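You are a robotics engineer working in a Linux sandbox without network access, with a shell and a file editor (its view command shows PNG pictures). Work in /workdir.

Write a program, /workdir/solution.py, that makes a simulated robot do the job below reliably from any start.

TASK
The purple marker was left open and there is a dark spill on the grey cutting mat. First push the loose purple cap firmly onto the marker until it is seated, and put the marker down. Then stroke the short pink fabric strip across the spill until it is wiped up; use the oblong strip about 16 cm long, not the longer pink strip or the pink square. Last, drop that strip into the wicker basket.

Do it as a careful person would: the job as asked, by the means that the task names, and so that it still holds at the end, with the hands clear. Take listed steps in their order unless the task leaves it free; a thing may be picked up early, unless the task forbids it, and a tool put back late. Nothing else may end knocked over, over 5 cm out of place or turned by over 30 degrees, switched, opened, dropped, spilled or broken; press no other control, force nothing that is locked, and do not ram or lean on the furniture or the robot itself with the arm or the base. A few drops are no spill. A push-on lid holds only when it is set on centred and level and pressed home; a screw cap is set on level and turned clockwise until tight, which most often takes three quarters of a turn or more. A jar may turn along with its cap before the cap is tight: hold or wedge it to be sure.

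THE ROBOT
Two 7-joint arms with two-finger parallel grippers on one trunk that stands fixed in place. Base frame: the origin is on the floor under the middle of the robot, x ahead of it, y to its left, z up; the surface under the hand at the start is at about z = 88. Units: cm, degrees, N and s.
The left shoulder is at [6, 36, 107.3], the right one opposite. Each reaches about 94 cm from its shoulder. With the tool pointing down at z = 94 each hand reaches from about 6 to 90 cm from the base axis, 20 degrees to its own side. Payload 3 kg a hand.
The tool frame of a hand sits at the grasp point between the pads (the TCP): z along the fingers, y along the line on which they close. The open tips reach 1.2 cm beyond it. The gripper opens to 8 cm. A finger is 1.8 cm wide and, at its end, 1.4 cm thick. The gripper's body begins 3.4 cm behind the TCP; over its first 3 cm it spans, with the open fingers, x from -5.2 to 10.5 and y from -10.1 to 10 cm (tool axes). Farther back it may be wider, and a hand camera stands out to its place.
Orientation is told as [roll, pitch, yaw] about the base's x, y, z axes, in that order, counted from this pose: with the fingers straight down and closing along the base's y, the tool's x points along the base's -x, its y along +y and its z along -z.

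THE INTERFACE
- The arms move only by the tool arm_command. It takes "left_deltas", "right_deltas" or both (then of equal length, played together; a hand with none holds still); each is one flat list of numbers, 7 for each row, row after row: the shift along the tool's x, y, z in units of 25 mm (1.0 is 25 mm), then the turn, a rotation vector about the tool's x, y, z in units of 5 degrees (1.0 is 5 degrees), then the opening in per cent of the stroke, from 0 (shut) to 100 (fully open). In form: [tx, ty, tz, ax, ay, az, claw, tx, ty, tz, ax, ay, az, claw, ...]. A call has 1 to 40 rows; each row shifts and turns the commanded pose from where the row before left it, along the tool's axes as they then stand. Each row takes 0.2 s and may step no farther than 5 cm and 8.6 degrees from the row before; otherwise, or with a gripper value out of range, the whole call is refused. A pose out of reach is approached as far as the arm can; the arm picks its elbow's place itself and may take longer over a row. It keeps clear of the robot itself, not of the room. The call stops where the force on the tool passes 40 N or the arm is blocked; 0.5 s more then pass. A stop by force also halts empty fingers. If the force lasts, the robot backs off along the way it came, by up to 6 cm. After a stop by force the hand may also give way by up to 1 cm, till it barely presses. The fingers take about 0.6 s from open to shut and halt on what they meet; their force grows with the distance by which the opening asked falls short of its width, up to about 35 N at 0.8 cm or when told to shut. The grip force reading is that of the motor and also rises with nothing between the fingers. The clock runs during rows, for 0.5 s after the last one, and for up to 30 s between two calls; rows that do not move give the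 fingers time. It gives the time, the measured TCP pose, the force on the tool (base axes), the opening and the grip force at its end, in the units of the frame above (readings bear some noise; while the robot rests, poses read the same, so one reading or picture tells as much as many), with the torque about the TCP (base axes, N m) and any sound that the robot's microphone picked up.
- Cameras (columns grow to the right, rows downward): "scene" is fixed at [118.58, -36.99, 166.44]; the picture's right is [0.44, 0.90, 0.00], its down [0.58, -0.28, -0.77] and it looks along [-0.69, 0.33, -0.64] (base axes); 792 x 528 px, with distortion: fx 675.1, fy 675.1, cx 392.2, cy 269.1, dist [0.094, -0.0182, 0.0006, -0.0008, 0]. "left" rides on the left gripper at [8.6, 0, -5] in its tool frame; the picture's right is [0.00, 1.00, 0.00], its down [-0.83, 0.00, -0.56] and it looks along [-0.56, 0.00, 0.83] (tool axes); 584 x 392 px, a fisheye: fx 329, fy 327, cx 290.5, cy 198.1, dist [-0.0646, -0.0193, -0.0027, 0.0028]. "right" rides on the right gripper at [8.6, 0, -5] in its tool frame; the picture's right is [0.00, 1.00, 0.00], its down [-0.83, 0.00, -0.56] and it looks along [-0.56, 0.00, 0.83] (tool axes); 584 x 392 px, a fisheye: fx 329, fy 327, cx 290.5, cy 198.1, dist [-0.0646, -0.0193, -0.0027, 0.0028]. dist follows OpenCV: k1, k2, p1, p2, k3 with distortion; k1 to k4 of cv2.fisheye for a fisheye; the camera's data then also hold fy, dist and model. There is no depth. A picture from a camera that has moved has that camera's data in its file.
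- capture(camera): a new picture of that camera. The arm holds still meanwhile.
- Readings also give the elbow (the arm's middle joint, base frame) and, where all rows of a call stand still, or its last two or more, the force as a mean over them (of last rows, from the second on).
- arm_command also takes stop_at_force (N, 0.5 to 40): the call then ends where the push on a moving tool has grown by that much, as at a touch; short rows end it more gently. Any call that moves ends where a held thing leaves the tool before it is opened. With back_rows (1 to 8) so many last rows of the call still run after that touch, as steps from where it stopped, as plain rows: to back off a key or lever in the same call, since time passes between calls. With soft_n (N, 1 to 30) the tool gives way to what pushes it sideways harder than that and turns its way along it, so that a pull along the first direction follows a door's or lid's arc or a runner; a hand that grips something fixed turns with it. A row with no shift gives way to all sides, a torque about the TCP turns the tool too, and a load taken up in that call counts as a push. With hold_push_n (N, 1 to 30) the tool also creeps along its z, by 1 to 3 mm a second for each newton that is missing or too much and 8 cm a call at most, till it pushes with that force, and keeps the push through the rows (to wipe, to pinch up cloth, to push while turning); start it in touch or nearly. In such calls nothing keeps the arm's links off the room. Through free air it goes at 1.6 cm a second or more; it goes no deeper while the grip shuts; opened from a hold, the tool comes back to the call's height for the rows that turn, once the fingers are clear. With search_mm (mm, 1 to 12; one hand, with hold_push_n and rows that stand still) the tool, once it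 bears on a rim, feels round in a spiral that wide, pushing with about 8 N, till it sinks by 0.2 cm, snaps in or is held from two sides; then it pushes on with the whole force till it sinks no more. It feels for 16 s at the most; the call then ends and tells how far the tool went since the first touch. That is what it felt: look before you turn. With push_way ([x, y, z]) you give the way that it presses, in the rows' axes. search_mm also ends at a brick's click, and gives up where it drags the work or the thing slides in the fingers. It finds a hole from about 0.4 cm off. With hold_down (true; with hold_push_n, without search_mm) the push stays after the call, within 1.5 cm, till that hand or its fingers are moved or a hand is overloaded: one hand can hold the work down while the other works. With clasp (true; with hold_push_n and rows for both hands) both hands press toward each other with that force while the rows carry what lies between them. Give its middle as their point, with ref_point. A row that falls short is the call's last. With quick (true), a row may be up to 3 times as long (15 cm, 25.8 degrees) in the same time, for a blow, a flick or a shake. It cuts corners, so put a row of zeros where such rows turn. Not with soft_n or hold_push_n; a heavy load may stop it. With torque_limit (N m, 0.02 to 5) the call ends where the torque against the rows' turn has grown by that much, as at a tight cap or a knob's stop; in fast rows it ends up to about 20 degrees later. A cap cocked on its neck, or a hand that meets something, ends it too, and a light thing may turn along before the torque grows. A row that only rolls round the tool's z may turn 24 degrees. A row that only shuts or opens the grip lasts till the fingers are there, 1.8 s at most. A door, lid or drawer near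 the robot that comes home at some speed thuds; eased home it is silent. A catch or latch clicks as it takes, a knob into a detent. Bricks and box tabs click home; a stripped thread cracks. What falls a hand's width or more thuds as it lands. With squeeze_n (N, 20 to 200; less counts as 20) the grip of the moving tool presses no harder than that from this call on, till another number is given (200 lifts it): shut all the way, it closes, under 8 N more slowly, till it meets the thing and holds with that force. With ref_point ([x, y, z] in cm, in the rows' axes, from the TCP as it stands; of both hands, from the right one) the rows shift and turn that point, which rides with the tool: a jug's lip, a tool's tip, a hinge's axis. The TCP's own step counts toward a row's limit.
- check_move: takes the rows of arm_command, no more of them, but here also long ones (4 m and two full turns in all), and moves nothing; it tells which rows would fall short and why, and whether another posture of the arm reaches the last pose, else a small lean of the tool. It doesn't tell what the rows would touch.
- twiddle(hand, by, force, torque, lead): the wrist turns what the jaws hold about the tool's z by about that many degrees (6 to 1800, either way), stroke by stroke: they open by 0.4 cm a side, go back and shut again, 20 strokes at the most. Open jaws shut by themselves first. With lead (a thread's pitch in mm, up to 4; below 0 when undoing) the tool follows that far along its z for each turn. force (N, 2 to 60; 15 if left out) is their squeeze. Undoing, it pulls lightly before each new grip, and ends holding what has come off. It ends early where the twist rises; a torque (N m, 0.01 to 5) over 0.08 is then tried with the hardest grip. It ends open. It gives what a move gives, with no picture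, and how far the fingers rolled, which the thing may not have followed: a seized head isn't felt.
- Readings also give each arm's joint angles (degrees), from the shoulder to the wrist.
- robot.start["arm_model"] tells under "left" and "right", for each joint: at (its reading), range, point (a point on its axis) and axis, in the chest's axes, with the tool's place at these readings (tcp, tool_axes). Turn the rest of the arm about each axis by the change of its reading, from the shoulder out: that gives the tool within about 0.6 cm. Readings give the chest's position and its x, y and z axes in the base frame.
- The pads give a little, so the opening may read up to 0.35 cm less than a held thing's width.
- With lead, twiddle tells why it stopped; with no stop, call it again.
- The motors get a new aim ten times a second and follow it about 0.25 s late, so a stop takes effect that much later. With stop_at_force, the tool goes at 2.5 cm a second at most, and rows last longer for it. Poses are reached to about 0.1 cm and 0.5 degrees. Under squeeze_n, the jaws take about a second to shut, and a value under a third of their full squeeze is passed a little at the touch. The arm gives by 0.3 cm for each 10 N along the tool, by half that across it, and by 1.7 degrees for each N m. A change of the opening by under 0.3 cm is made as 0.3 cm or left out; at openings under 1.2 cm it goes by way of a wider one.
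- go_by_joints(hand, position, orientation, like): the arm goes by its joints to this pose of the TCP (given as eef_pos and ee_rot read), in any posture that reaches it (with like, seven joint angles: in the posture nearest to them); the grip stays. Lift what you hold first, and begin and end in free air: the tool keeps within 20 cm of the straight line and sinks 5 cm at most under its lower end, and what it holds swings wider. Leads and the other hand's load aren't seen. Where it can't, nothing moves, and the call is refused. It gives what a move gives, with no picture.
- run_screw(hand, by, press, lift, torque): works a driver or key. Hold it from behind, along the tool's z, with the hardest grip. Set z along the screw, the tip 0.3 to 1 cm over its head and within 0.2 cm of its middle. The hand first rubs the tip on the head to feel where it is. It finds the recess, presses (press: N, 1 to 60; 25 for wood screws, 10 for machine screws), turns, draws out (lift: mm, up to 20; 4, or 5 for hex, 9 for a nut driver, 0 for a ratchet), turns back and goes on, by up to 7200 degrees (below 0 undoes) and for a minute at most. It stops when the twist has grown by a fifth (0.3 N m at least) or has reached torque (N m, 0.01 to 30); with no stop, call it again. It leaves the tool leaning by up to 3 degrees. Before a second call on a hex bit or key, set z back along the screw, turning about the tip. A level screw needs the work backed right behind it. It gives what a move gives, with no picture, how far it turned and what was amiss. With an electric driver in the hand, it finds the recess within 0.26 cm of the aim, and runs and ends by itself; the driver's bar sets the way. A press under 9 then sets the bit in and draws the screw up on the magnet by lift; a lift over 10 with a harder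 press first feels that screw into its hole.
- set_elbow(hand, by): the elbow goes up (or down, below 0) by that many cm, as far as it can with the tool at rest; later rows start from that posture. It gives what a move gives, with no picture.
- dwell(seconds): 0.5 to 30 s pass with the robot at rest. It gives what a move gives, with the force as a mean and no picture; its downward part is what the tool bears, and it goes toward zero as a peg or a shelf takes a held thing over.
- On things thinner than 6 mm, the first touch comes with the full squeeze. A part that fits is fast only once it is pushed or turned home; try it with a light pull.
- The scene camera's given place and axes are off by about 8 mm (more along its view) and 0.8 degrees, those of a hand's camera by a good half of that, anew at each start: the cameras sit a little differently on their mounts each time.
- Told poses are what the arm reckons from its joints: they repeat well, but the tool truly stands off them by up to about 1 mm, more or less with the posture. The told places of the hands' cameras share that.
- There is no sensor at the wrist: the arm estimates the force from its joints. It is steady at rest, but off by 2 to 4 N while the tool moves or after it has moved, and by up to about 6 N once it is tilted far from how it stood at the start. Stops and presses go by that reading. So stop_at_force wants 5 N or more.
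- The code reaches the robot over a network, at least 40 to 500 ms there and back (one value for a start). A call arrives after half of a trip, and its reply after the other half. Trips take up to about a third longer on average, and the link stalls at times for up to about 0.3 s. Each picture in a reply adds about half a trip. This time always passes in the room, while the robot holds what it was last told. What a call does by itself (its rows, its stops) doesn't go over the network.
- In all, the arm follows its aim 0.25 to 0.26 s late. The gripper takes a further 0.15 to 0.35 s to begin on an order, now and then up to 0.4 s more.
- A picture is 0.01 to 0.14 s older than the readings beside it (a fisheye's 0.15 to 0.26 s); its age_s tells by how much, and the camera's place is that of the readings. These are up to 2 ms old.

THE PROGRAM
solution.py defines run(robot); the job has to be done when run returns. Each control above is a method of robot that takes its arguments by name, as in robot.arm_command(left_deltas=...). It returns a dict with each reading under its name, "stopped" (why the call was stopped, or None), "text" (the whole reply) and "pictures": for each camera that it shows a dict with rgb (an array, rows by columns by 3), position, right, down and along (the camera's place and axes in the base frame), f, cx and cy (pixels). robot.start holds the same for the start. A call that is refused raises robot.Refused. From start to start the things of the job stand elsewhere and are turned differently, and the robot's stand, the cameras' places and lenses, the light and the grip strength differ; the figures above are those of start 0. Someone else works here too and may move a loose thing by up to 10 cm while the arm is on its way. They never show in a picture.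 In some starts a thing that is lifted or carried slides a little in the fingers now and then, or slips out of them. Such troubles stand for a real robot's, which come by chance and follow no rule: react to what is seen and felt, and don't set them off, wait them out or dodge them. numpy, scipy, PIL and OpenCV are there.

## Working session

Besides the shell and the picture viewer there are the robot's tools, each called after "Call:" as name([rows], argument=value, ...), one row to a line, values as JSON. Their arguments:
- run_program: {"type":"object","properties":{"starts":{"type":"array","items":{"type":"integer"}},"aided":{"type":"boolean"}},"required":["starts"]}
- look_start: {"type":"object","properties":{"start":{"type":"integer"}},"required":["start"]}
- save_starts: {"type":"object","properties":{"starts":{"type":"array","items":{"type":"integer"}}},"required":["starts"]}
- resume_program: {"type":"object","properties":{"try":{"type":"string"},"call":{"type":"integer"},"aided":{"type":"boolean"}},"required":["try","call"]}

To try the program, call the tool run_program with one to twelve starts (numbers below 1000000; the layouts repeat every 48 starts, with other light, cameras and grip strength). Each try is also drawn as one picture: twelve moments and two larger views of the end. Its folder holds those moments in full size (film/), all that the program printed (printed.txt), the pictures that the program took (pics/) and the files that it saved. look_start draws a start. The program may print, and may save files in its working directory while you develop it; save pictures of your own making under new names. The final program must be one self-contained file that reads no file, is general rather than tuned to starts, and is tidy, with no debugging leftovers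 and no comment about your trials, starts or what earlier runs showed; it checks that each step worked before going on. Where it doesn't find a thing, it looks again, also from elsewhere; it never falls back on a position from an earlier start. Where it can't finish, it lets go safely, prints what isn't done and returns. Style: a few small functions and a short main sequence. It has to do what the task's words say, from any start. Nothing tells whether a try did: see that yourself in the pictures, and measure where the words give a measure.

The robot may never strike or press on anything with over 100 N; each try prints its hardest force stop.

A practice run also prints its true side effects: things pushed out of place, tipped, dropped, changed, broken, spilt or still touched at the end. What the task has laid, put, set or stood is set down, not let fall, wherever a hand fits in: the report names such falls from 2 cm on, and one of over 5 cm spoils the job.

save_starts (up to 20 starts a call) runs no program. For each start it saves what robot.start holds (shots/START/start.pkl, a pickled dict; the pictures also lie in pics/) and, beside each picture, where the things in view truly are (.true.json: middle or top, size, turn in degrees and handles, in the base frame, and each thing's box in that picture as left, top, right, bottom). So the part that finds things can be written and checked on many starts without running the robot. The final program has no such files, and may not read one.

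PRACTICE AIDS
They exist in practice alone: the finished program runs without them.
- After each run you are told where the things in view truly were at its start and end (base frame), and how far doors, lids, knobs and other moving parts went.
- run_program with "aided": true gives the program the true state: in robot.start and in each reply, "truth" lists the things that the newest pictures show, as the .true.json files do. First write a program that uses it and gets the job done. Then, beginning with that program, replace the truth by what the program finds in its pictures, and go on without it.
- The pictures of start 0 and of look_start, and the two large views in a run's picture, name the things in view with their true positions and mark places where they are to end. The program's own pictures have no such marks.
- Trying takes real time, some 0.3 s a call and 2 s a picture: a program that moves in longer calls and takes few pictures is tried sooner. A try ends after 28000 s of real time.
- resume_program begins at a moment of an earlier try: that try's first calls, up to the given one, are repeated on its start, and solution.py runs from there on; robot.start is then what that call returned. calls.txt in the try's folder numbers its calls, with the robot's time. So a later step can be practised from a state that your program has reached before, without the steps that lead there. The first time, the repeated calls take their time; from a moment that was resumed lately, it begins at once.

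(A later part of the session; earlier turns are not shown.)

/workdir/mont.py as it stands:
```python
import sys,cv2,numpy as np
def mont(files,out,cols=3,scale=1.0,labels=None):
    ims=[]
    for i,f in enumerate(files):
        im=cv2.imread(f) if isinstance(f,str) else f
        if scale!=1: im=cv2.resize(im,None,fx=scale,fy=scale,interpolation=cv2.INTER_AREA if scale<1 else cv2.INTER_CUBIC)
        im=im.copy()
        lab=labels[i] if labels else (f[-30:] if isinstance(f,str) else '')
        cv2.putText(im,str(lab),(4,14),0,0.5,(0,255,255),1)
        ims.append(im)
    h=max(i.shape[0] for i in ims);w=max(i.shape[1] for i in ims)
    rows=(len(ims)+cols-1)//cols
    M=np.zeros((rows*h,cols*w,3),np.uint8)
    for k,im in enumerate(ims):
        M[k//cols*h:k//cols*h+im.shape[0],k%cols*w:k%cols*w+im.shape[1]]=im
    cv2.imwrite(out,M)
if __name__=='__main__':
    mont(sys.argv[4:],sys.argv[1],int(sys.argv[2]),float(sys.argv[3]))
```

```bash
cd /workdir && ls && cat p1_see.py
```

```text
cam0.py
e1.py
e2.py
e3.py
e4.py
e5.py
lib0.py
mm.py
mont.py
p1_see.py
pads.py
pics
runs
shots
solution.py
start0
summ.py
t_see.py
tr.py
v
"""Cap the purple marker, wipe up the spill with the short pink strip, drop the strip in the basket.

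Lengths are in cm, angles in degrees, forces in N; places are in the base frame unless said otherwise.
"""
from collections import namedtuple
from itertools import product

import cv2
import numpy as np
from scipy.optimize import least_squares
from scipy.spatial.transform import Rotation

X, Y, Z = np.eye(3)
DOWN = np.diag([-1.0, 1.0, -1.0])

# The things. Round ones are lists of (place along the axis, radius).
TABLE = 88.0
MAT = TABLE + 0.3
RIM = TABLE + 11.0
BASKET_HALF = np.array([15.0, 11.0])
STRIP_SIZE = np.array([16.0, 6.3])
CAP = [(-1.8, 0.42), (-1.6, 0.6), (1.8, 0.6)]
CONE = [(3.8, 0.36), (4.7, 0.34), (5.95, 0.17), (6.4, 0.06)]
CAP_HALF, BARREL_RADIUS, BARREL_MIDDLE, SHOULDER, NIB = 1.8, 0.55, -1.6, 3.85, 6.4

# The hand, in tool axes.
FINGERTIP = 1.2
CAMERA = np.array([8.6, 0.0, -5.0])
PAD = np.array([0.2, 0.43, 0.27])

Rod = namedtuple("Rod", "centre way")
Patch = namedtuple("Patch", "centre way size area")


class Failed(Exception):
    """A step that did not work."""


# ---------------------------------------------------------------- geometry

def unit(v):
    return np.asarray(v, float) / np.linalg.norm(v, axis=-1, keepdims=True)


def turn(axis, degrees):
    return Rotation.from_rotvec(unit(axis) * np.radians(degrees)).as_matrix()


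def heading(v):
    return np.degrees(np.arctan2(v[1], v[0]))


def level(degrees):
    return turn(Z, degrees)[:, 0]


def at_height(point, z):
    return np.array([point[0], point[1], z])


def apart(a, b):
    return np.hypot(a[0] - b[0], a[1] - b[1])


def wrapped(degrees, period=360):
    return (degrees + period / 2) % period - period / 2


def patch_of(points):
    """The smallest rectangle round points that lie in a level plane."""
    flat = points[:, :2].astype(np.float32)
    centre, size, angle = cv2.minAreaRect(flat)
    way = level(angle if size[0] > size[1] else angle + 90)
    return Patch(at_height(centre, points[0, 2]), way, np.sort(size)[::-1], cv2.contourArea(flat))


def basket_distance(offsets, way):
    """Signed distance from the rim's outer edge, for level offsets from the basket's middle."""
    corner = 3.0
    q = np.abs(offsets[..., :2] @ turn(Z, heading(way))[:2, :2]) - BASKET_HALF + corner
    return np.linalg.norm(np.maximum(q, 0), axis=-1) + np.minimum(q.max(-1), 0) - corner


# ---------------------------------------------------------------- pictures

def disc(size):
    return cv2.getStructuringElement(cv2.MORPH_ELLIPSE, (size, size))


def opened(mask, size):
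    return cv2.morphologyEx(mask.astype(np.uint8), cv2.MORPH_OPEN, disc(size))


def closed(mask, size):
    return cv2.morphologyEx(mask.astype(np.uint8), cv2.MORPH_CLOSE, disc(size))


def outlines(mask, least):
    found, _ = cv2.findContours(mask.astype(np.uint8), cv2.RETR_EXTERNAL, cv2.CHAIN_APPROX_NONE)
    return [c[:, 0].astype(np.float32) for c in found if cv2.contourArea(c) >= least]


class Picture:
    """A white-balanced picture with its camera's geometry."""

    def __init__(self, data, shift=0.0):
        self.eye = np.array(data["position"], float) + shift
        self.axes = np.array([data["right"], data["down"], data["along"]], float)
        self.lens = np.array([[data["f"], 0, data["cx"]], [0, data["fy"], data["cy"]], [0, 0, 1.0]])
        self.dist = np.array(data["dist"], float)
        self.model = cv2.fisheye if data["model"] == "fisheye" else cv2
        rgb = cv2.GaussianBlur(data["rgb"].astype(np.float32), (0, 0), 0.6)
        greys = rgb[(rgb.min(2) > 0.75 * rgb.max(2)) & (rgb.max(2) > 50)]
        cast = np.median(greys / greys.mean(1, keepdims=True), axis=0)
        self.rgb = (rgb / cast).astype(np.float32)
        self.hue, self.sat, self.value = cv2.split(cv2.cvtColor(self.rgb, cv2.COLOR_RGB2HSV))

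    def pixels(self, points):
        """Where points show; those far outside the view get (-1, -1)."""
        seen = (points.reshape(-1, 1, 3) - self.eye) @ self.axes.T
        px, _ = self.model.projectPoints(seen, np.zeros(3), np.zeros(3), self.lens, self.dist)
        px[unit(seen)[..., 2] < 0.45] = -1
        return px.reshape(points.shape[:-1] + (2,)).astype(np.float32)

    def rays(self, px):
        flat = self.model.undistortPoints(np.reshape(px, (-1, 1, 2)).astype(float), self.lens, self.dist)
        return unit(np.c_[flat[:, 0], np.ones(len(flat))] @ self.axes)

    def on_plane(self, px, point, normal=Z):
        rays = self.rays(px)
        return self.eye + rays * ((point - self.eye) @ normal / (rays @ normal))[:, None]

    def coloured(self, hue, spread, least_sat):
        return (np.abs(wrapped(self.hue - hue)) < spread) & (self.sat > least_sat) & (self.value > 22)

    def purple(self):
        """Outlines of the purple parts, cut where the colour has dropped to half, in fine pixels."""
        fine = 3
        core = cv2.dilate(opened(self.coloured(268, 17, 0.25), 2), disc(3))
        chroma = (self.rgb[..., 2] - self.rgb[..., 1]) * (core & self.coloured(268, 26, 0))
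        edge = chroma - np.maximum(0.45 * cv2.dilate(chroma, disc(5)), 5)
        mask = closed(cv2.resize(edge, None, fx=fine, fy=fine) > 0, 2 * fine + 1)
        return [(c + 0.5) / fine - 0.5 for c in outlines(mask, 6 * fine ** 2)]


def camera_shift(picture, place, axes, gap):
    """How far a hand camera truly sits from its told place, in tool axes, from its two black pads."""
    pads = np.array([place + axes @ ((PAD + Y * gap / 2) * [1, side, 1]) for side in (-1, 1)])
    seen = []
    for u, v in picture.pixels(pads).astype(int):
        window = picture.value[v - 60:v + 60, u - 55:u + 55]
        dark = opened(window < 1.3 * np.percentile(window, 7) + 12, 11)
        _, _, stats, centres = cv2.connectedComponentsWithStats(dark)
        seen.append(centres[1 + stats[1:, cv2.CC_STAT_AREA].argmax()] + [u - 55, v - 60])
    fit = least_squares(lambda shift: np.cross(pads - picture.eye - shift, picture.rays(np.array(seen))).ravel(),
                        np.zeros(3))
    return axes.T @ fit.x


def fit_rod(picture, outline, shape, rod_of, start, stiffness=0.0):
    """Fit a round thing's silhouette to an outline; gives the rod and the misfit in cm.

    rod_of turns the free numbers into a Rod; stiffness draws them toward start.
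    """
    rays = picture.rays(outline)
    sight = unit(rays.mean(0))
    across = unit(np.cross(picture.axes[1], sight))
    angles = np.linspace(0, 2 * np.pi, 36, endpoint=False)
    circle = np.c_[np.cos(angles), np.sin(angles)]
    sides = circle @ [across, np.cross(sight, across)]
    reach = (rays / (rays @ sight)[:, None]) @ sides.T
    inside = outline[reach.argmax(0), 1] < picture.rgb.shape[0] - 3
    distance = np.linalg.norm(rod_of(start).centre - picture.eye)

    def misfit(numbers):
        centre, way = rod_of(numbers)
        first = unit(np.cross(way, sight + 0.01 * across))
        ring = circle @ [first, np.cross(way, first)]
        points = np.vstack([centre + along * way + radius * ring for along, radius in shape]) - picture.eye
        model = ((points / (points @ sight)[:, None]) @ sides.T).max(0)
        return np.r_[(model - reach.max(0))[inside] * distance, np.multiply(stiffness, numbers - start)]

    fit = least_squares(misfit, start, loss="soft_l1", f_scale=0.05, diff_step=None, x_scale="jac")
    return rod_of(fit.x), np.sqrt(np.mean(fit.fun[:inside.sum()] ** 2))


# ---------------------------------------------------------------- finding the things

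def purple_parts(picture):
    """The marker (way: toward its nib) or None, the patch of its front part, and the other purple outlines."""
    parts = [(patch_of(picture.on_plane(c, Z * (TABLE + BARREL_RADIUS))), c) for c in picture.purple()]
    parts = [(p, c) for p, c in parts if 1.0 < p.size[0] < 10 and 0.35 < p.size[1] < 2.8 and p.centre[0] > 15]
    for (barrel, _), (front, _) in product(parts, parts):
        step = front.centre - barrel.centre
        in_line = np.linalg.norm(np.cross(step, barrel.way)) < 0.9
        if barrel.size[0] > 6 and front.size[0] < 5.5 and in_line and 5.5 < np.linalg.norm(step) < 8.2:
            marker = Rod(barrel.centre - BARREL_MIDDLE * unit(step), unit(step))
            return marker, front, [c for p, c in parts if p is not barrel and p is not front]
    return None, None, [c for _, c in parts]


def see_marker(picture):
    return purple_parts(picture)[0]


def see_cap(picture):
    """The loose cap, standing or lying (way: toward its mouth), or None."""
    fits = []
    for outline in purple_parts(picture)[2]:
        high = patch_of(picture.on_plane(outline, Z * (TABLE + CAP_HALF)))
        low = patch_of(picture.on_plane(outline, Z * (TABLE + 0.6)))
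        rod, misfit = fit_rod(picture, outline, CAP, lambda n: Rod(at_height(n, high.centre[2]), -Z), high.centre[:2])
        fits.append((0.7 * misfit, rod, misfit))
        for way in (low.way, -low.way):
            rod, misfit = fit_rod(picture, outline, CAP, lambda n: Rod(at_height(n, low.centre[2]), level(n[2])),
                                  np.r_[low.centre[:2], heading(way)])
            fits.append((misfit, rod, misfit))
    misfit, rod, raw = min(fits, key=lambda f: f[0], default=(np.inf, None, 0))
    return rod if misfit < 0.25 else None


def pink_patches(picture, height=MAT):
    mask = opened(closed(picture.coloured(332, 16, 0.38) & (picture.value > 70), 5), 3)
    patches = [patch_of(picture.on_plane(c, Z * height)) for c in outlines(mask, 60)]
    return [p for p in patches if p.area > 12]


def see_strip(picture):
    """The pink patch that has the short strip's size, or None."""
    fitting = [p for p in pink_patches(picture)
               if np.all(np.abs(p.size - STRIP_SIZE) < [2.0, 1.2]) and p.area > 0.75 * p.size.prod()]
    return min(fitting, key=lambda p: np.abs(p.size - STRIP_SIZE).sum(), default=None)


def stains(picture):
    """Outlines of dark, reddish marks that have grey all round them."""
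    red, green, blue = cv2.split(cv2.GaussianBlur(picture.rgb, (0, 0), 1.0) + 4)
    ground = cv2.medianBlur(np.clip(green, 0, 255).astype(np.uint8), 151)
    pink = cv2.dilate(opened(picture.coloured(332, 25, 0.45) & (red > 0.9 * ground), 2), disc(9))
    mask = (red > 1.1 * green) & (blue > 0.93 * green) & (red > blue) & (red < 1.05 * ground) & (pink == 0)
    found = []
    for outline in outlines(closed(opened(mask, 3), 5), 8):
        filled = cv2.fillPoly(np.zeros(mask.shape, np.uint8), [outline.astype(np.int32)], 1)
        around = cv2.dilate(filled, disc(13)) > cv2.dilate(filled, disc(5))
        if np.mean(picture.sat[around] < 0.25) > 0.6:
            found.append(outline)
    return found


def see_spill(picture):
    patches = [patch_of(picture.on_plane(c, Z * MAT)) for c in stains(picture)]
    fitting = [p for p in patches if 4 < p.area < 80 and p.size[0] < 2.5 * p.size[1] and p.centre[0] > 30]
    return max(fitting, key=lambda p: p.area, default=None)


def see_basket(picture):
    """The basket (centre: the middle of its rim), by matching its outline in a view from above, or None."""
    step = 0.4
    grid = np.stack(np.meshgrid(np.arange(0, 100, step), np.arange(-100, 60, step), RIM), -1)[:, :, 0]
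    grain = cv2.blur(np.abs(picture.value - cv2.blur(picture.value, (5, 5))), (5, 5)) / (picture.value + 20)
    straw = closed(picture.coloured(33, 14, 0.36), 5) * np.clip(grain / 0.04, 0, 1)
    top = cv2.remap(straw.astype(np.float32), picture.pixels(grid), None, cv2.INTER_LINEAR)
    offsets = step * np.stack(np.meshgrid(*[np.arange(-52, 53)] * 2), -1)

    def match(angle):
        d = basket_distance(offsets, level(angle))
        inner, outer = (d > -1.6) & (d <= 0), (d > 0) & (d < 1.6)
        score = cv2.filter2D(top, -1, inner / inner.sum() - outer / outer.sum(), borderType=cv2.BORDER_CONSTANT)
        best = np.unravel_index(score.argmax(), score.shape)
        return score[best], angle, best

    rough = max(map(match, range(0, 180, 6)))[1]
    score, angle, best = max(map(match, range(rough - 4, rough + 5)))
    see_basket.score = score
    return Rod(grid[best], level(angle)) if score > 0.3 else None
```

```bash
cd /workdir && cat lib0.py && cat t_see.py && cat tr.py && cat mm.py
```

```text
import pickle, time
import cv2
import numpy as np
from scipy.spatial.transform import Rotation as Rot

DOWN = np.diag([-1.0, 1.0, -1.0])

def rot(axis, deg):
    return Rot.from_rotvec(np.asarray(axis, float) / np.linalg.norm(axis) * np.radians(deg)).as_matrix()

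def tool(yaw=0.0, lean=0.0):
    return rot([0, 0, 1], yaw) @ rot([0, 1, 0], -lean) @ DOWN

class Bot:
    def __init__(s, robot):
        s.r = robot; s.last = robot.start; s.n = 0; s.log = []
        s.claw = {h: min(100., robot.start[h + '_finger_gap'] / 8 * 100) for h in ('left', 'right')}
    def pose(s, h):
        return np.array(s.last[h + '_eef_pos'], float), Rot.from_euler('xyz', s.last[h + '_ee_rot'], degrees=True).as_matrix() @ DOWN
    def rows(s, h, path, step=4.0, turn=7.5, n=None):
        p, R = s.pose(h); out = []
        for q, Q in path:
            Q = R if Q is None else Q
            q = p if q is None else np.asarray(q, float)
            w = Rot.from_matrix(R.T @ Q).as_rotvec()
            k = n or max(1, int(np.ceil(max(np.linalg.norm(q - p) / step, np.degrees(np.linalg.norm(w)) / turn))))
            d = (q - p) / k
            for i in range(k):
                out.append(list(R.T @ d / 2.5) + list(np.degrees(w) / k / 5) + [s.claw[h]])
                R = R @ Rot.from_rotvec(w / k).as_matrix()
            p = q
        return out
    def send(s, rows, **kw):
        n = max(len(r) for r in rows.values())
        for h in rows: rows[h] = rows[h] + [[0] * 6 + [s.claw[h]]] * (n - len(rows[h]))
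        for i in range(0, n, 40):
            s.last = s.r.arm_command(**{h + '_deltas': [float(v) for r in rr[i:i + 40] for v in r] for h, rr in rows.items()}, **kw)
            if s.last['stopped']: print('STOPPED', s.last['stopped']); break
        return s.last
    def move(s, h, p=None, R=None, gap=None, step=4.0, turn=7.5, still=0, **kw):
        if gap is not None: s.claw[h] = gap / 8 * 100
        return s.send({h: s.rows(h, [(p, R)], step, turn) + [[0] * 6 + [s.claw[h]]] * still}, **kw)
    def grip(s, h, gap, n=1, **kw):
        s.claw[h] = gap / 8 * 100
        return s.send({h: [[0] * 6 + [s.claw[h]]] * n}, **kw)
    def show(s, tag, h):
        L = s.last
        print(tag, h, 't', L['clock'], L[h + '_eef_pos'], L[h + '_ee_rot'], 'F', L[h + '_wrist_force'], 'T', L[h + '_torque'], 'gap', L[h + '_finger_gap'], L[h + '_gripper_force'], 'q', [round(v) for v in L[h + '_joint angles']], [l for l in L['text'].split('\n') if not l.startswith(('left_', 'right_', 'chest', 'clock', 'left joints', 'right joints'))])
    def snap(s, cam, tag=''):
        r = s.r.capture(camera=cam)
        if 'left_eef_pos' in r: s.last = r
        p = r['pictures'][cam]
        name = 'im%02d_%s_%s' % (s.n, cam, tag); s.n += 1
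        cv2.imwrite(name + '.png', p['rgb'][..., ::-1])
        pickle.dump(r, open(name + '.pkl', 'wb'))
        return r
    def truth(s, r=None):
        return {t['name']: t for t in (r or s.last).get('truth', [])}
import sys,time
from p1_see import *
from tr import *
from pads import pose
np.set_printoptions(precision=1,suppress=True,linewidth=200)
def pics(s):
    d=start(s); P={'scene':Picture(d['pictures']['scene'])}
    for h in ('left','right'):
        t,R=pose(d,h); sh=camera_shift(Picture(d['pictures'][h]),t,R,8.0); P[h]=Picture(d['pictures'][h],R@sh)
    return P
def captruth(T):
    m=T['purple fabric marker']
    return np.array(m['centre'])+turn(Z,m['yaw']+90)@[-4.4,10,1.3]
if __name__=='__main__':
  for s in range(36):
    T=truth(s); P=pics(s); out=[]
    m=T['purple fabric marker']; mc=np.array(m['centre'])
    for c,p in P.items():
        t0=time.time()
        o=c[0]+':'
        r=see_marker(p); o+=' M'+('   -   ' if r is None else '%4.1f%3.0f'%(apart(r.centre,mc),wrapped(heading(r.way)-m['yaw']-90)))
        r=see_cap(p); o+=' C'+('  -  ' if r is None else '%4.1f%s'%(apart(r.centre,captruth(T)),'s' if r.way[2]<-.5 else 'l'))
        r=see_strip(p); o+=' S'+('  - ' if r is None else '%4.1f'%apart(r.centre,T['short pink fabric strip']['centre']))
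        r=see_spill(p); o+=' P'+('  - ' if r is None else '%4.1f'%apart(r.centre,mc+turn(Z,m['yaw']+90)@[16.5,6.3,0]))
        b=T['wicker basket']; r=see_basket(p); o+=' B'+('   -   ' if r is None else '%4.1f%3.0f'%(apart(r.centre,b['centre']),wrapped(heading(r.way)-b['yaw'],180)))+' %.2f'%see_basket.score
        out.append(o)
    print('%2d'%s,' | '.join(out))
  print(time.time()-t0)
import json,pickle,numpy as np
def truth(s):
    T={}
    for c in ['scene','left','right']:
        for t in json.load(open(f'shots/{s}/pics/000_{c}.true.json'))['things']:
            T.setdefault(t['name'],t)
    return T
def start(s): return pickle.load(open(f'shots/{s}/start.pkl','rb'))
import cv2,glob,sys
from mont import mont
fs=[]
for a in sys.argv[3:]: fs+=sorted(glob.glob(a))
w=int(sys.argv[2])
ims=[cv2.resize(cv2.imread(f),(w,int(w*0.67)),interpolation=cv2.INTER_AREA) for f in fs]
mont(ims,'v/a.png',int(sys.argv[1]),1,[f[5:].replace('start','').replace('.png','') for f in fs])
```

View /workdir/start0/pics/000_scene.png

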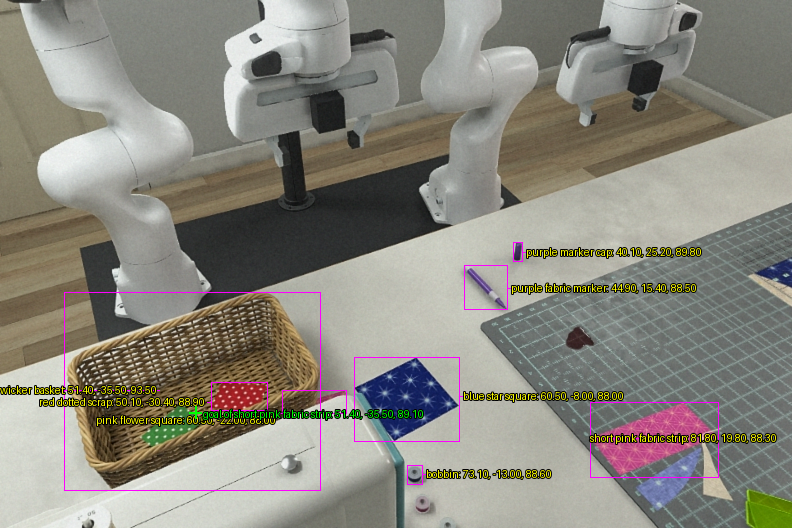

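```bash
cd /workdir && cat e2.py; echo ------; cat e3.py; echo -----; cat e4.py; echo ----; cat e5.py; ls runs runs/*/ | head -120; nproc; free -g
```

```text
def tshow(b, r):
    T = b.truth(r)
    for n in ('purple marker cap', 'purple fabric marker'):
        if n in T: print('   ', n, T[n]['centre'], T[n]['yaw'], T[n]['tilt'])

def run(robot):
    b = Bot(robot)
    T = b.truth(robot.start)
    cap = np.array(T['purple marker cap']['centre']); mk = np.array(T['purple fabric marker']['centre']); yaw = T['purple fabric marker']['yaw'] + 90
    b.move('left', cap + [0, 0, 8], tool(yaw), gap=3); b.show('over', 'left'); b.snap('left', 'over')
    b.move('left', cap + [0, 0, 0.9], tool(yaw), step=2); b.show('at', 'left'); b.snap('left', 'at')
    b.grip('left', 0, squeeze_n=200); b.show('grip', 'left'); tshow(b, b.snap('left', 'grip'))
    b.move('left', cap + [0, 0, 8], step=2); b.show('up', 'left'); tshow(b, b.snap('left', 'up'))
    b.move('left', [50, 45, 106], tool(0)); b.show('away', 'left')
    b.move('right', mk + [0, 0, 25], tool(yaw), gap=3); b.show('over', 'right')
    b.move('right', mk + [0, 0, 8], tool(yaw)); b.show('over', 'right'); b.snap('right', 'over')
    b.move('right', [mk[0], mk[1], 89.35], tool(yaw), step=2); b.show('at', 'right'); b.snap('right', 'at')
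    b.grip('right', 0); b.show('grip', 'right'); tshow(b, b.snap('right', 'grip'))
    b.move('right', [mk[0], mk[1], 103], step=2); b.show('up', 'right'); tshow(b, b.snap('right', 'up'))
    az, inc = 70, 25
    Rm = tool(az, inc); m = -Rm[:, 0]
    P = np.array([50, 22, 103.])
    b.move('right', P - m * 6.4 - Rm[:, 2] * 0.8, Rm); b.show('pre', 'right')
    z = -m; x = Rm[:, 1] * (1 if Rm[0, 1] < 0 else -1); Rc = np.column_stack([x, np.cross(z, x), z])
    b.move('left', P + m * 9, Rc); b.show('pre', 'left'); tshow(b, b.snap('left', 'pre9'))
    b.move('left', P + m * 3.7, Rc, step=2); b.show('pre', 'left'); tshow(b, b.snap('left', 'pre')); b.snap('scene', 'pre')
    for i in range(8):
        b.send({'left': [[0, 0, 0.1, 0, 0, 0, 0]] * 3 + [[0] * 7] * 2}, stop_at_force=30); b.show('push%d' % i, 'left'); b.show('      ', 'right')
        tshow(b, b.snap('left', 'push'))
        if b.last['stopped']: break
    b.grip('left', 3); b.show('rel', 'left')
    b.move('left', P + m * 8, Rc, step=2); tshow(b, b.snap('left', 'rel')); b.snap('scene', 'rel')
------
def tshow(b, r):
    T = b.truth(r)
    c, m = [np.array(T[n]['centre']) for n in ('purple marker cap', 'purple fabric marker')]
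    p, R = b.pose('left')
    print('    cap-marker in left tool', np.round(R.T @ (c - m), 2), 'cap in tool', np.round(R.T @ (c - p), 2), T['purple marker cap']['tilt'], T['purple fabric marker']['tilt'])

def run(robot):
    b = Bot(robot); b.claw = {'left': 0, 'right': 0}
    b.send({'left': [[0, 0, 0.15, 0, 0, 0, 0]] * 10 + [[0] * 7] * 2}, stop_at_force=5); b.show('touch', 'left'); b.show('     ', 'right')
    tshow(b, b.snap('left', 'touch'))
    b.send({'left': [[0] * 7] * 3}, hold_push_n=20, search_mm=3); b.show('search', 'left'); b.show('     ', 'right')
    tshow(b, b.snap('left', 'search'))
    b.send({'left': [[0, 0, 0.05, 0, 0, 0, 0]] * 5 + [[0] * 7] * 2}, stop_at_force=30); b.show('push', 'left'); b.show('      ', 'right')
    tshow(b, b.snap('left', 'push'))
    for i in range(8):
        b.send({'left': [[0, 0, -0.05, 0, 0, 0, 0]] * 2 + [[0] * 7] * 2}); b.show('pull', 'left'); b.show('      ', 'right')
    tshow(b, b.snap('left', 'pull'))
-----
def tshow(b, r):
    T = b.truth(r)
    for n in ('short pink fabric strip', 'cream fabric offcut', 'blue fabric offcut'):
        if n in T: print('   ', n, T[n]['centre'], T[n]['own_corners'], T[n]['top_z'])

def run(robot):
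    b = Bot(robot)
    T = b.truth(robot.start)
    st = np.array(T['short pink fabric strip']['centre']) + [-0.5, 0, 0]
    b.move('right', [66, -3, 104], tool(75))
    R = tool(0, 10)
    b.move('left', st + [0, 0, 10], R, gap=4); b.show('over', 'left')
    b.move('left', st + [0, 0, 2.2], R, step=2); b.show('near', 'left')
    b.move('left', st + [0, 0, 0.3], R, step=0.2, stop_at_force=5); b.show('touch', 'left'); tshow(b, b.snap('left', 'touch'))
    b.grip('left', 4, n=4, hold_push_n=5); b.show('press', 'left')
    b.grip('left', 0, n=6, hold_push_n=5); b.show('pinch', 'left'); tshow(b, b.snap('left', 'pinch')); b.snap('right', 'pinch')
    p, R = b.pose('left')
    b.move('left', p + [0, 0, 1.0], R); b.show('up', 'left')
    b.move('left', p + [-10, 0, 1.0], R, step=1); b.show('drag', 'left'); tshow(b, b.snap('left', 'drag')); b.snap('right', 'drag')
    b.move('left', [68, 21.5, p[2] + 1.0], tool(0), step=1); b.show('drag', 'left'); b.snap('left', 'before')
    b.grip('left', 0, n=6, hold_push_n=5); b.show('press', 'left')
    p, R = b.pose('left')
    b.move('left', p + [-14, 0, 0], R, step=1, hold_push_n=5); b.show('wipe1', 'left'); tshow(b, b.snap('right', 'w1')); b.snap('scene', 'w1')
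    p, R = b.pose('left')
    b.move('left', p + [14, 0, 0], R, step=1, hold_push_n=5); b.show('wipe2', 'left'); tshow(b, b.snap('left', 'w2')); b.snap('right', 'w2')
    b.move('left', [66, 21.5, 103], tool(0), step=2); b.show('up', 'left'); tshow(b, b.snap('left', 'up')); b.snap('right', 'up'); b.snap('scene', 'up')
----
def run(robot):
    b = Bot(robot); b.claw = {'left': 0, 'right': 100}
    for i, y in enumerate([25.5, 19.5, 20.5, 24.5]):
        p, R = b.pose('left')
        b.send({'left': b.rows('left', [([67, y, p[2]], R), ([56, y, p[2]], R), ([67, y, p[2]], R), ([68, 22.5, p[2]], R)], step=1.3)}, hold_push_n=5); b.show('wipe', 'left')
        b.snap('left', 'w')
runs:
003_start0
004_start0
005_start0
006_start0
007_start0
008_start0

runs/003_start0/:
calls.txt
film
film.png
im00_left_hi.pkl
im00_left_hi.png
im01_left_lo.pkl
im01_left_lo.png
im02_left_at.pkl
im02_left_at.png
im03_left_m60.pkl
im03_left_m60.png
im04_left_p60.pkl
im04_left_p60.png
im05_left_mk.pkl
im05_left_mk.png
im06_left_mk.pkl
im06_left_mk.png
im07_left_spill.pkl
im07_left_spill.png
im08_left_strip.pkl
im08_left_strip.png
im09_left_shut.pkl
im09_left_shut.png
pics
printed.txt
solution.py

runs/004_start0/:
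calls.txt
film
film.png
im00_left_over.pkl
im00_left_over.png
im01_left_at.pkl
im01_left_at.png
im02_left_grip.pkl
im02_left_grip.png
im03_left_up.pkl
im03_left_up.png
im04_right_over.pkl
im04_right_over.png
im05_right_at.pkl
im05_right_at.png
im06_right_grip.pkl
im06_right_grip.png
im07_right_up.pkl
im07_right_up.png
im08_left_pre9.pkl
im08_left_pre9.png
im09_left_pre.pkl
im09_left_pre.png
im10_scene_pre.pkl
im10_scene_pre.png
im11_left_push.pkl
im11_left_push.png
im12_left_push.pkl
im12_left_push.png
im13_left_push.pkl
im13_left_push.png
im14_left_push.pkl
im14_left_push.png
im15_left_push.pkl
im15_left_push.png
im16_left_push.pkl
im16_left_push.png
im17_left_push.pkl
im17_left_push.png
im18_left_push.pkl
im18_left_push.png
im19_left_rel.pkl
im19_left_rel.png
im20_scene_rel.pkl
im20_scene_rel.png
pics
printed.txt
solution.py

runs/005_start0/:
calls.txt
film
film.png
im00_left_touch.pkl
im00_left_touch.png
im01_left_search.pkl
im01_left_search.png
im02_left_push.pkl
im02_left_push.png
im03_left_pull.pkl
im03_left_pull.png
pics
printed.txt
solution.py

runs/006_start0/:
calls.txt
film
film.png
im00_left_touch.pkl
im00_left_touch.png
im01_left_pinch.pkl
im01_left_pinch.png
im02_right_pinch.pkl
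im02_right_pinch.png
im03_left_drag.pkl
im03_left_drag.png
im04_right_drag.pkl
im04_right_drag.png
im05_left_before.pkl
im05_left_before.png
im06_right_w1.pkl
im06_right_w1.png
2
               total        used        free      shared  buff/cache   available
Mem:               3           0           3           0           0           3
Swap:              0           0           0
```

```bash
cd /workdir && python3 mm.py 3 584 'runs/004_start0/im0[0-9]*.png' 'runs/005_start0/im0[01]*.png' 'runs/004_start0/im10*.png' && cat runs/004_start0/printed.txt | cut -c1-260 | head -40; cat runs/005_start0/printed.txt | cut -c1-420 | head -12
```

```text
over left t 2.2 [40.02, 25.26, 97.8] [0.0, -0.2, 2.1] F [0.3, -1.1, 2.6] T [0.24, 0.06, 0.11] gap 3.0 0.0 q [7, -26, 11, 160, 7, 46, 14] []
at left t 4.7 [40.07, 25.13, 90.66] [0.0, 0.2, 2.0] F [0.1, 0.9, 1.1] T [-0.01, 0.03, 0.05] gap 3.0 0.0 q [6, -15, 13, 163, 6, 32, 15] []
grip left t 7.0 [40.1, 25.11, 90.69] [0.0, 0.2, 2.0] F [-0.3, 0.9, 1.2] T [-0.06, 0.01, 0.05] gap 1.2 34.7 q [6, -15, 12, 163, 6, 32, 15] []
    purple marker cap [40.1, 25.1, 89.8] -88.0 0
    purple fabric marker [44.9, 15.4, 88.5] -88.0 90
up left t 9.4 [40.08, 25.19, 97.81] [0.0, 0.2, 2.0] F [1.3, 0.7, -0.3] T [-0.05, 0.18, -0.03] gap 1.2 35.1 q [7, -26, 11, 160, 7, 46, 14] []
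    purple marker cap [40.1, 25.2, 96.9] -88.0 0
    purple fabric marker [44.9, 15.4, 88.5] -88.0 90
away left t 12.4 [50.02, 45.05, 106.01] [0.1, 0.0, 0.1] F [-0.2, 1.2, 1.1] T [-0.01, -0.09, -0.01] gap 1.2 34.9 q [-5, -16, -6, 138, -2, 58, -10] []
over right t 15.1 [44.8, 15.48, 113.52] [0.0, -0.1, 1.9] F [0.6, 0.1, 0.5] T [0.1, -0.05, 0.09] gap 2.98 0.0 q [33, 17, 24, 88, -7, 76, 55] []
over right t 17.1 [44.92, 15.31, 96.55] [0.1, -0.1, 1.9] F [0.2, 0.1, -0.1] T [-0.03, -0.07, 0.02] gap 2.98 0.2 q [34, 24, 22, 104, -11, 54, 58] []
at right t 19.7 [44.82, 15.4, 89.3] [0.0, 0.2, 2.5] F [-0.3, -0.3, 0.5] T [0.0, -0.07, 0.17] gap 2.98 0.0 q [35, 30, 20, 105, -13, 47, 59] []
grip right t 22.0 [44.83, 15.38, 89.33] [0.0, 0.1, 2.4] F [-0.5, -0.3, 0.7] T [-0.01, -0.08, 0.16] gap 0.94 34.7 q [35, 30, 20, 105, -13, 47, 59] []
    purple marker cap [50.0, 45.0, 105.1] -90.0 0
    purple fabric marker [44.9, 15.4, 88.5] -88.0 90
up right t 25.1 [45.0, 15.4, 102.95] [0.0, 0.2, 2.4] F [0.3, 1.1, -0.7] T [0.01, 0.06, -0.1] gap 0.94 34.9 q [33, 20, 22, 99, -8, 62, 56] []
    purple marker cap [50.0, 45.0, 105.1] -90.0 0
    purple fabric marker [45.0, 15.4, 102.1] -88.0 90
pre right t 28.8 [47.91, 16.2, 101.08] [-0.2, -25.0, 69.6] F [-1.0, -0.4, -0.7] T [0.05, -0.21, -0.09] gap 0.94 34.8 q [16, 19, 36, 116, -4, 25, -18] []
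pre left t 31.7 [52.77, 29.65, 106.94] [-65.1, -0.1, -20.0] F [0.5, 1.4, 1.0] T [0.27, 0.06, 0.06] gap 1.2 35.5 q [0, 7, -14, 119, 51, 100, -48] []
    purple marker cap [52.5, 28.9, 106.5] -109.0 65
    purple fabric marker [48.1, 16.5, 100.3] -10.0 65
pre left t 34.0 [51.1, 25.2, 104.45] [-65.0, -0.1, -20.0] F [1.5, 2.0, 1.5] T [0.38, 0.0, 0.06] gap 1.2 34.7 q [3, 5, -11, 126, 54, 93, -48] []
    purple marker cap [50.8, 24.4, 104.1] -109.0 65
    purple fabric marker [48.1, 16.5, 100.3] -10.0 65
push0 left t 37.4 [50.87, 24.52, 104.17] [-65.0, -0.1, -20.0] F [1.3, 2.5, 3.0] T [0.4, 0.07, 0.05] gap 1.2 35.2 q [4, 5, -11, 126, 54, 92, -49] []
       right t 37.4 [47.94, 16.18, 101.08] [-0.2, -25.0, 70.0] F [-1.1, -0.5, -0.8] T [0.1, -0.17, -0.11] gap 0.94 34.8 q [16, 19, 36, 116, -4, 25, -18] []
    purple marker cap [50.6, 23.8, 103.8] -109.0 65
    purple fabric marker [48.1, 16.5, 100.3] -10.0 65
push1 left t 40.1 [50.65, 23.88, 103.85] [-65.0, -0.1, -20.0] F [0.8, 2.2, 2.2] T [0.41, 0.05, 0.08] gap 1.2 34.9 q [4, 5, -10, 127, 55, 92, -49] []
       right t 40.1 [47.94, 16.18, 101.07] [-0.2, -25.0, 70.0] F [-1.1, -0.5, -0.8] T [0.1, -0.19, -0.12] gap 0.94 34.6 q [16, 19, 36, 116, -4, 25, -18] []
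    purple marker cap [50.3, 23.1, 103.5] -109.0 65
    purple fabric marker [48.1, 16.5, 100.3] -10.0 65
push2 left t 42.7 [50.48, 23.26, 103.53] [-65.0, -0.1, -20.0] F [2.5, 0.8, 2.6] T [0.41, 0.06, -0.06] gap 1.2 34.9 q [4, 5, -10, 128, 55, 91, -49] []
       right t 42.7 [47.93, 16.18, 101.05] [-0.2, -24.9, 70.0] F [-1.3, -0.7, -1.5] T [0.03, -0.09, -0.06] gap 0.94 34.8 q [16, 19, 36, 116, -4, 25, -18] []
    purple marker cap [50.2, 22.5, 103.2] -109.0 65
    purple fabric marker [48.1, 16.5, 100.3] -10.0 65
push3 left t 45.3 [50.32, 22.81, 103.29] [-64.9, -0.2, -19.8] F [5.5, 6.9, 4.6] T [0.35, 0.16, -0.06] gap 1.2 34.3 q [5, 4, -10, 128, 56, 90, -49] []
       right t 45.3 [47.88, 16.06, 100.89] [-0.1, -24.7, 70.0] F [-3.3, -4.5, -2.7] T [-0.09, -0.03, -0.02] gap 0.94 35.0 q [16, 19, 36, 116, -4, 25, -18] []
    purple marker cap [50.0, 22.0, 102.9] -109.0 65
STOPPED stopped in row 9 (left hand): the force on the tool changed by as much as was asked; the commanded pose now lies on the row's line, as far along as the tool got
touch left t 36.9 [50.33, 22.85, 103.32] [-65.0, -0.1, -20.0] F [1.3, 1.7, 3.8] T [0.4, -0.05, -0.04] gap 1.2 34.9 q [5, 5, -10, 128, 56, 90, -49] ["stopped in row 9 (left hand): the force on the tool changed by as much as was asked; the commanded pose now lies on the row's line, as far along as the tool got"]
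      right t 36.9 [47.86, 16.13, 100.91] [-0.2, -24.7, 70.1] F [-0.5, -0.3, -0.5] T [0.03, -0.1, -0.04] gap 0.94 34.8 q [16, 19, 36, 116, -4, 26, -18] ["stopped in row 9 (left hand): the force on the tool changed by as much as was asked; the commanded pose now lies on the row's line, as far along as the tool got"]
    cap-marker in left tool [ 0.03  0.07 -6.53] cap in tool [0.05 0.04 0.92] 65 65
STOPPED stopped in row 3 (left hand): it sank and bears again, or is held from two sides; the commanded pose is now the measured one
search left t 46.1 [49.98, 21.55, 102.45] [-65.0, -0.5, -19.2] F [3.1, 1.0, 3.8] T [0.47, -0.07, -0.23] gap 1.2 35.0 q [5, 4, -9, 130, 58, 88, -50] ['the left tool went since the first touch: [-0.25, -1.18, -0.75]', 'heard: snap', 'stopped in row 3 (left hand): it sank and bears again, or is held from two sides; the commanded pose is now the measured one']
      right t 46.1 [47.83, 15.59, 100.47] [0.0, -24.2, 70.1] F [-1.2, -1.5, -0.7] T [0.06, 0.04, -0.02] gap 0.94 34.5 q [16, 19, 36, 117, -4, 26, -19] ['the left tool went since the first touch: [-0.25, -1.18, -0.75]', 'heard: snap', 'stopped in row 3 (left hand): it sank and bears again, or is held from two sides; the commanded pose is now the measured one']
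    cap-marker in left tool [-0.01  0.02 -5.71] cap in tool [ 0.02 -0.02  0.87] 65 66
push left t 49.1 [49.92, 21.37, 102.28] [-64.9, -0.6, -19.0] F [4.3, 7.7, 4.3] T [0.41, -0.1, -0.03] gap 1.2 35.0 q [6, 4, -9, 130, 58, 87, -50] []
       right t 49.1 [47.8, 15.42, 100.33] [0.0, -24.0, 70.0] F [-3.6, -7.3, -1.9] T [0.15, 0.01, 0.07] gap 0.94 35.0 q [16, 18, 36, 117, -4, 26, -19] []
    cap-marker in left tool [-0.04  0.12 -5.67] cap in tool [ 0.06 -0.01  0.91] 65 66
pull left t 51.6 [49.96, 21.42, 102.32] [-65.0, -0.6, -19.1] F [3.5, 5.2, 3.6] T [0.33, -0.08, -0.11] gap 1.2 35.2 q [5, 4, -9, 130, 58, 87, -50] []
```

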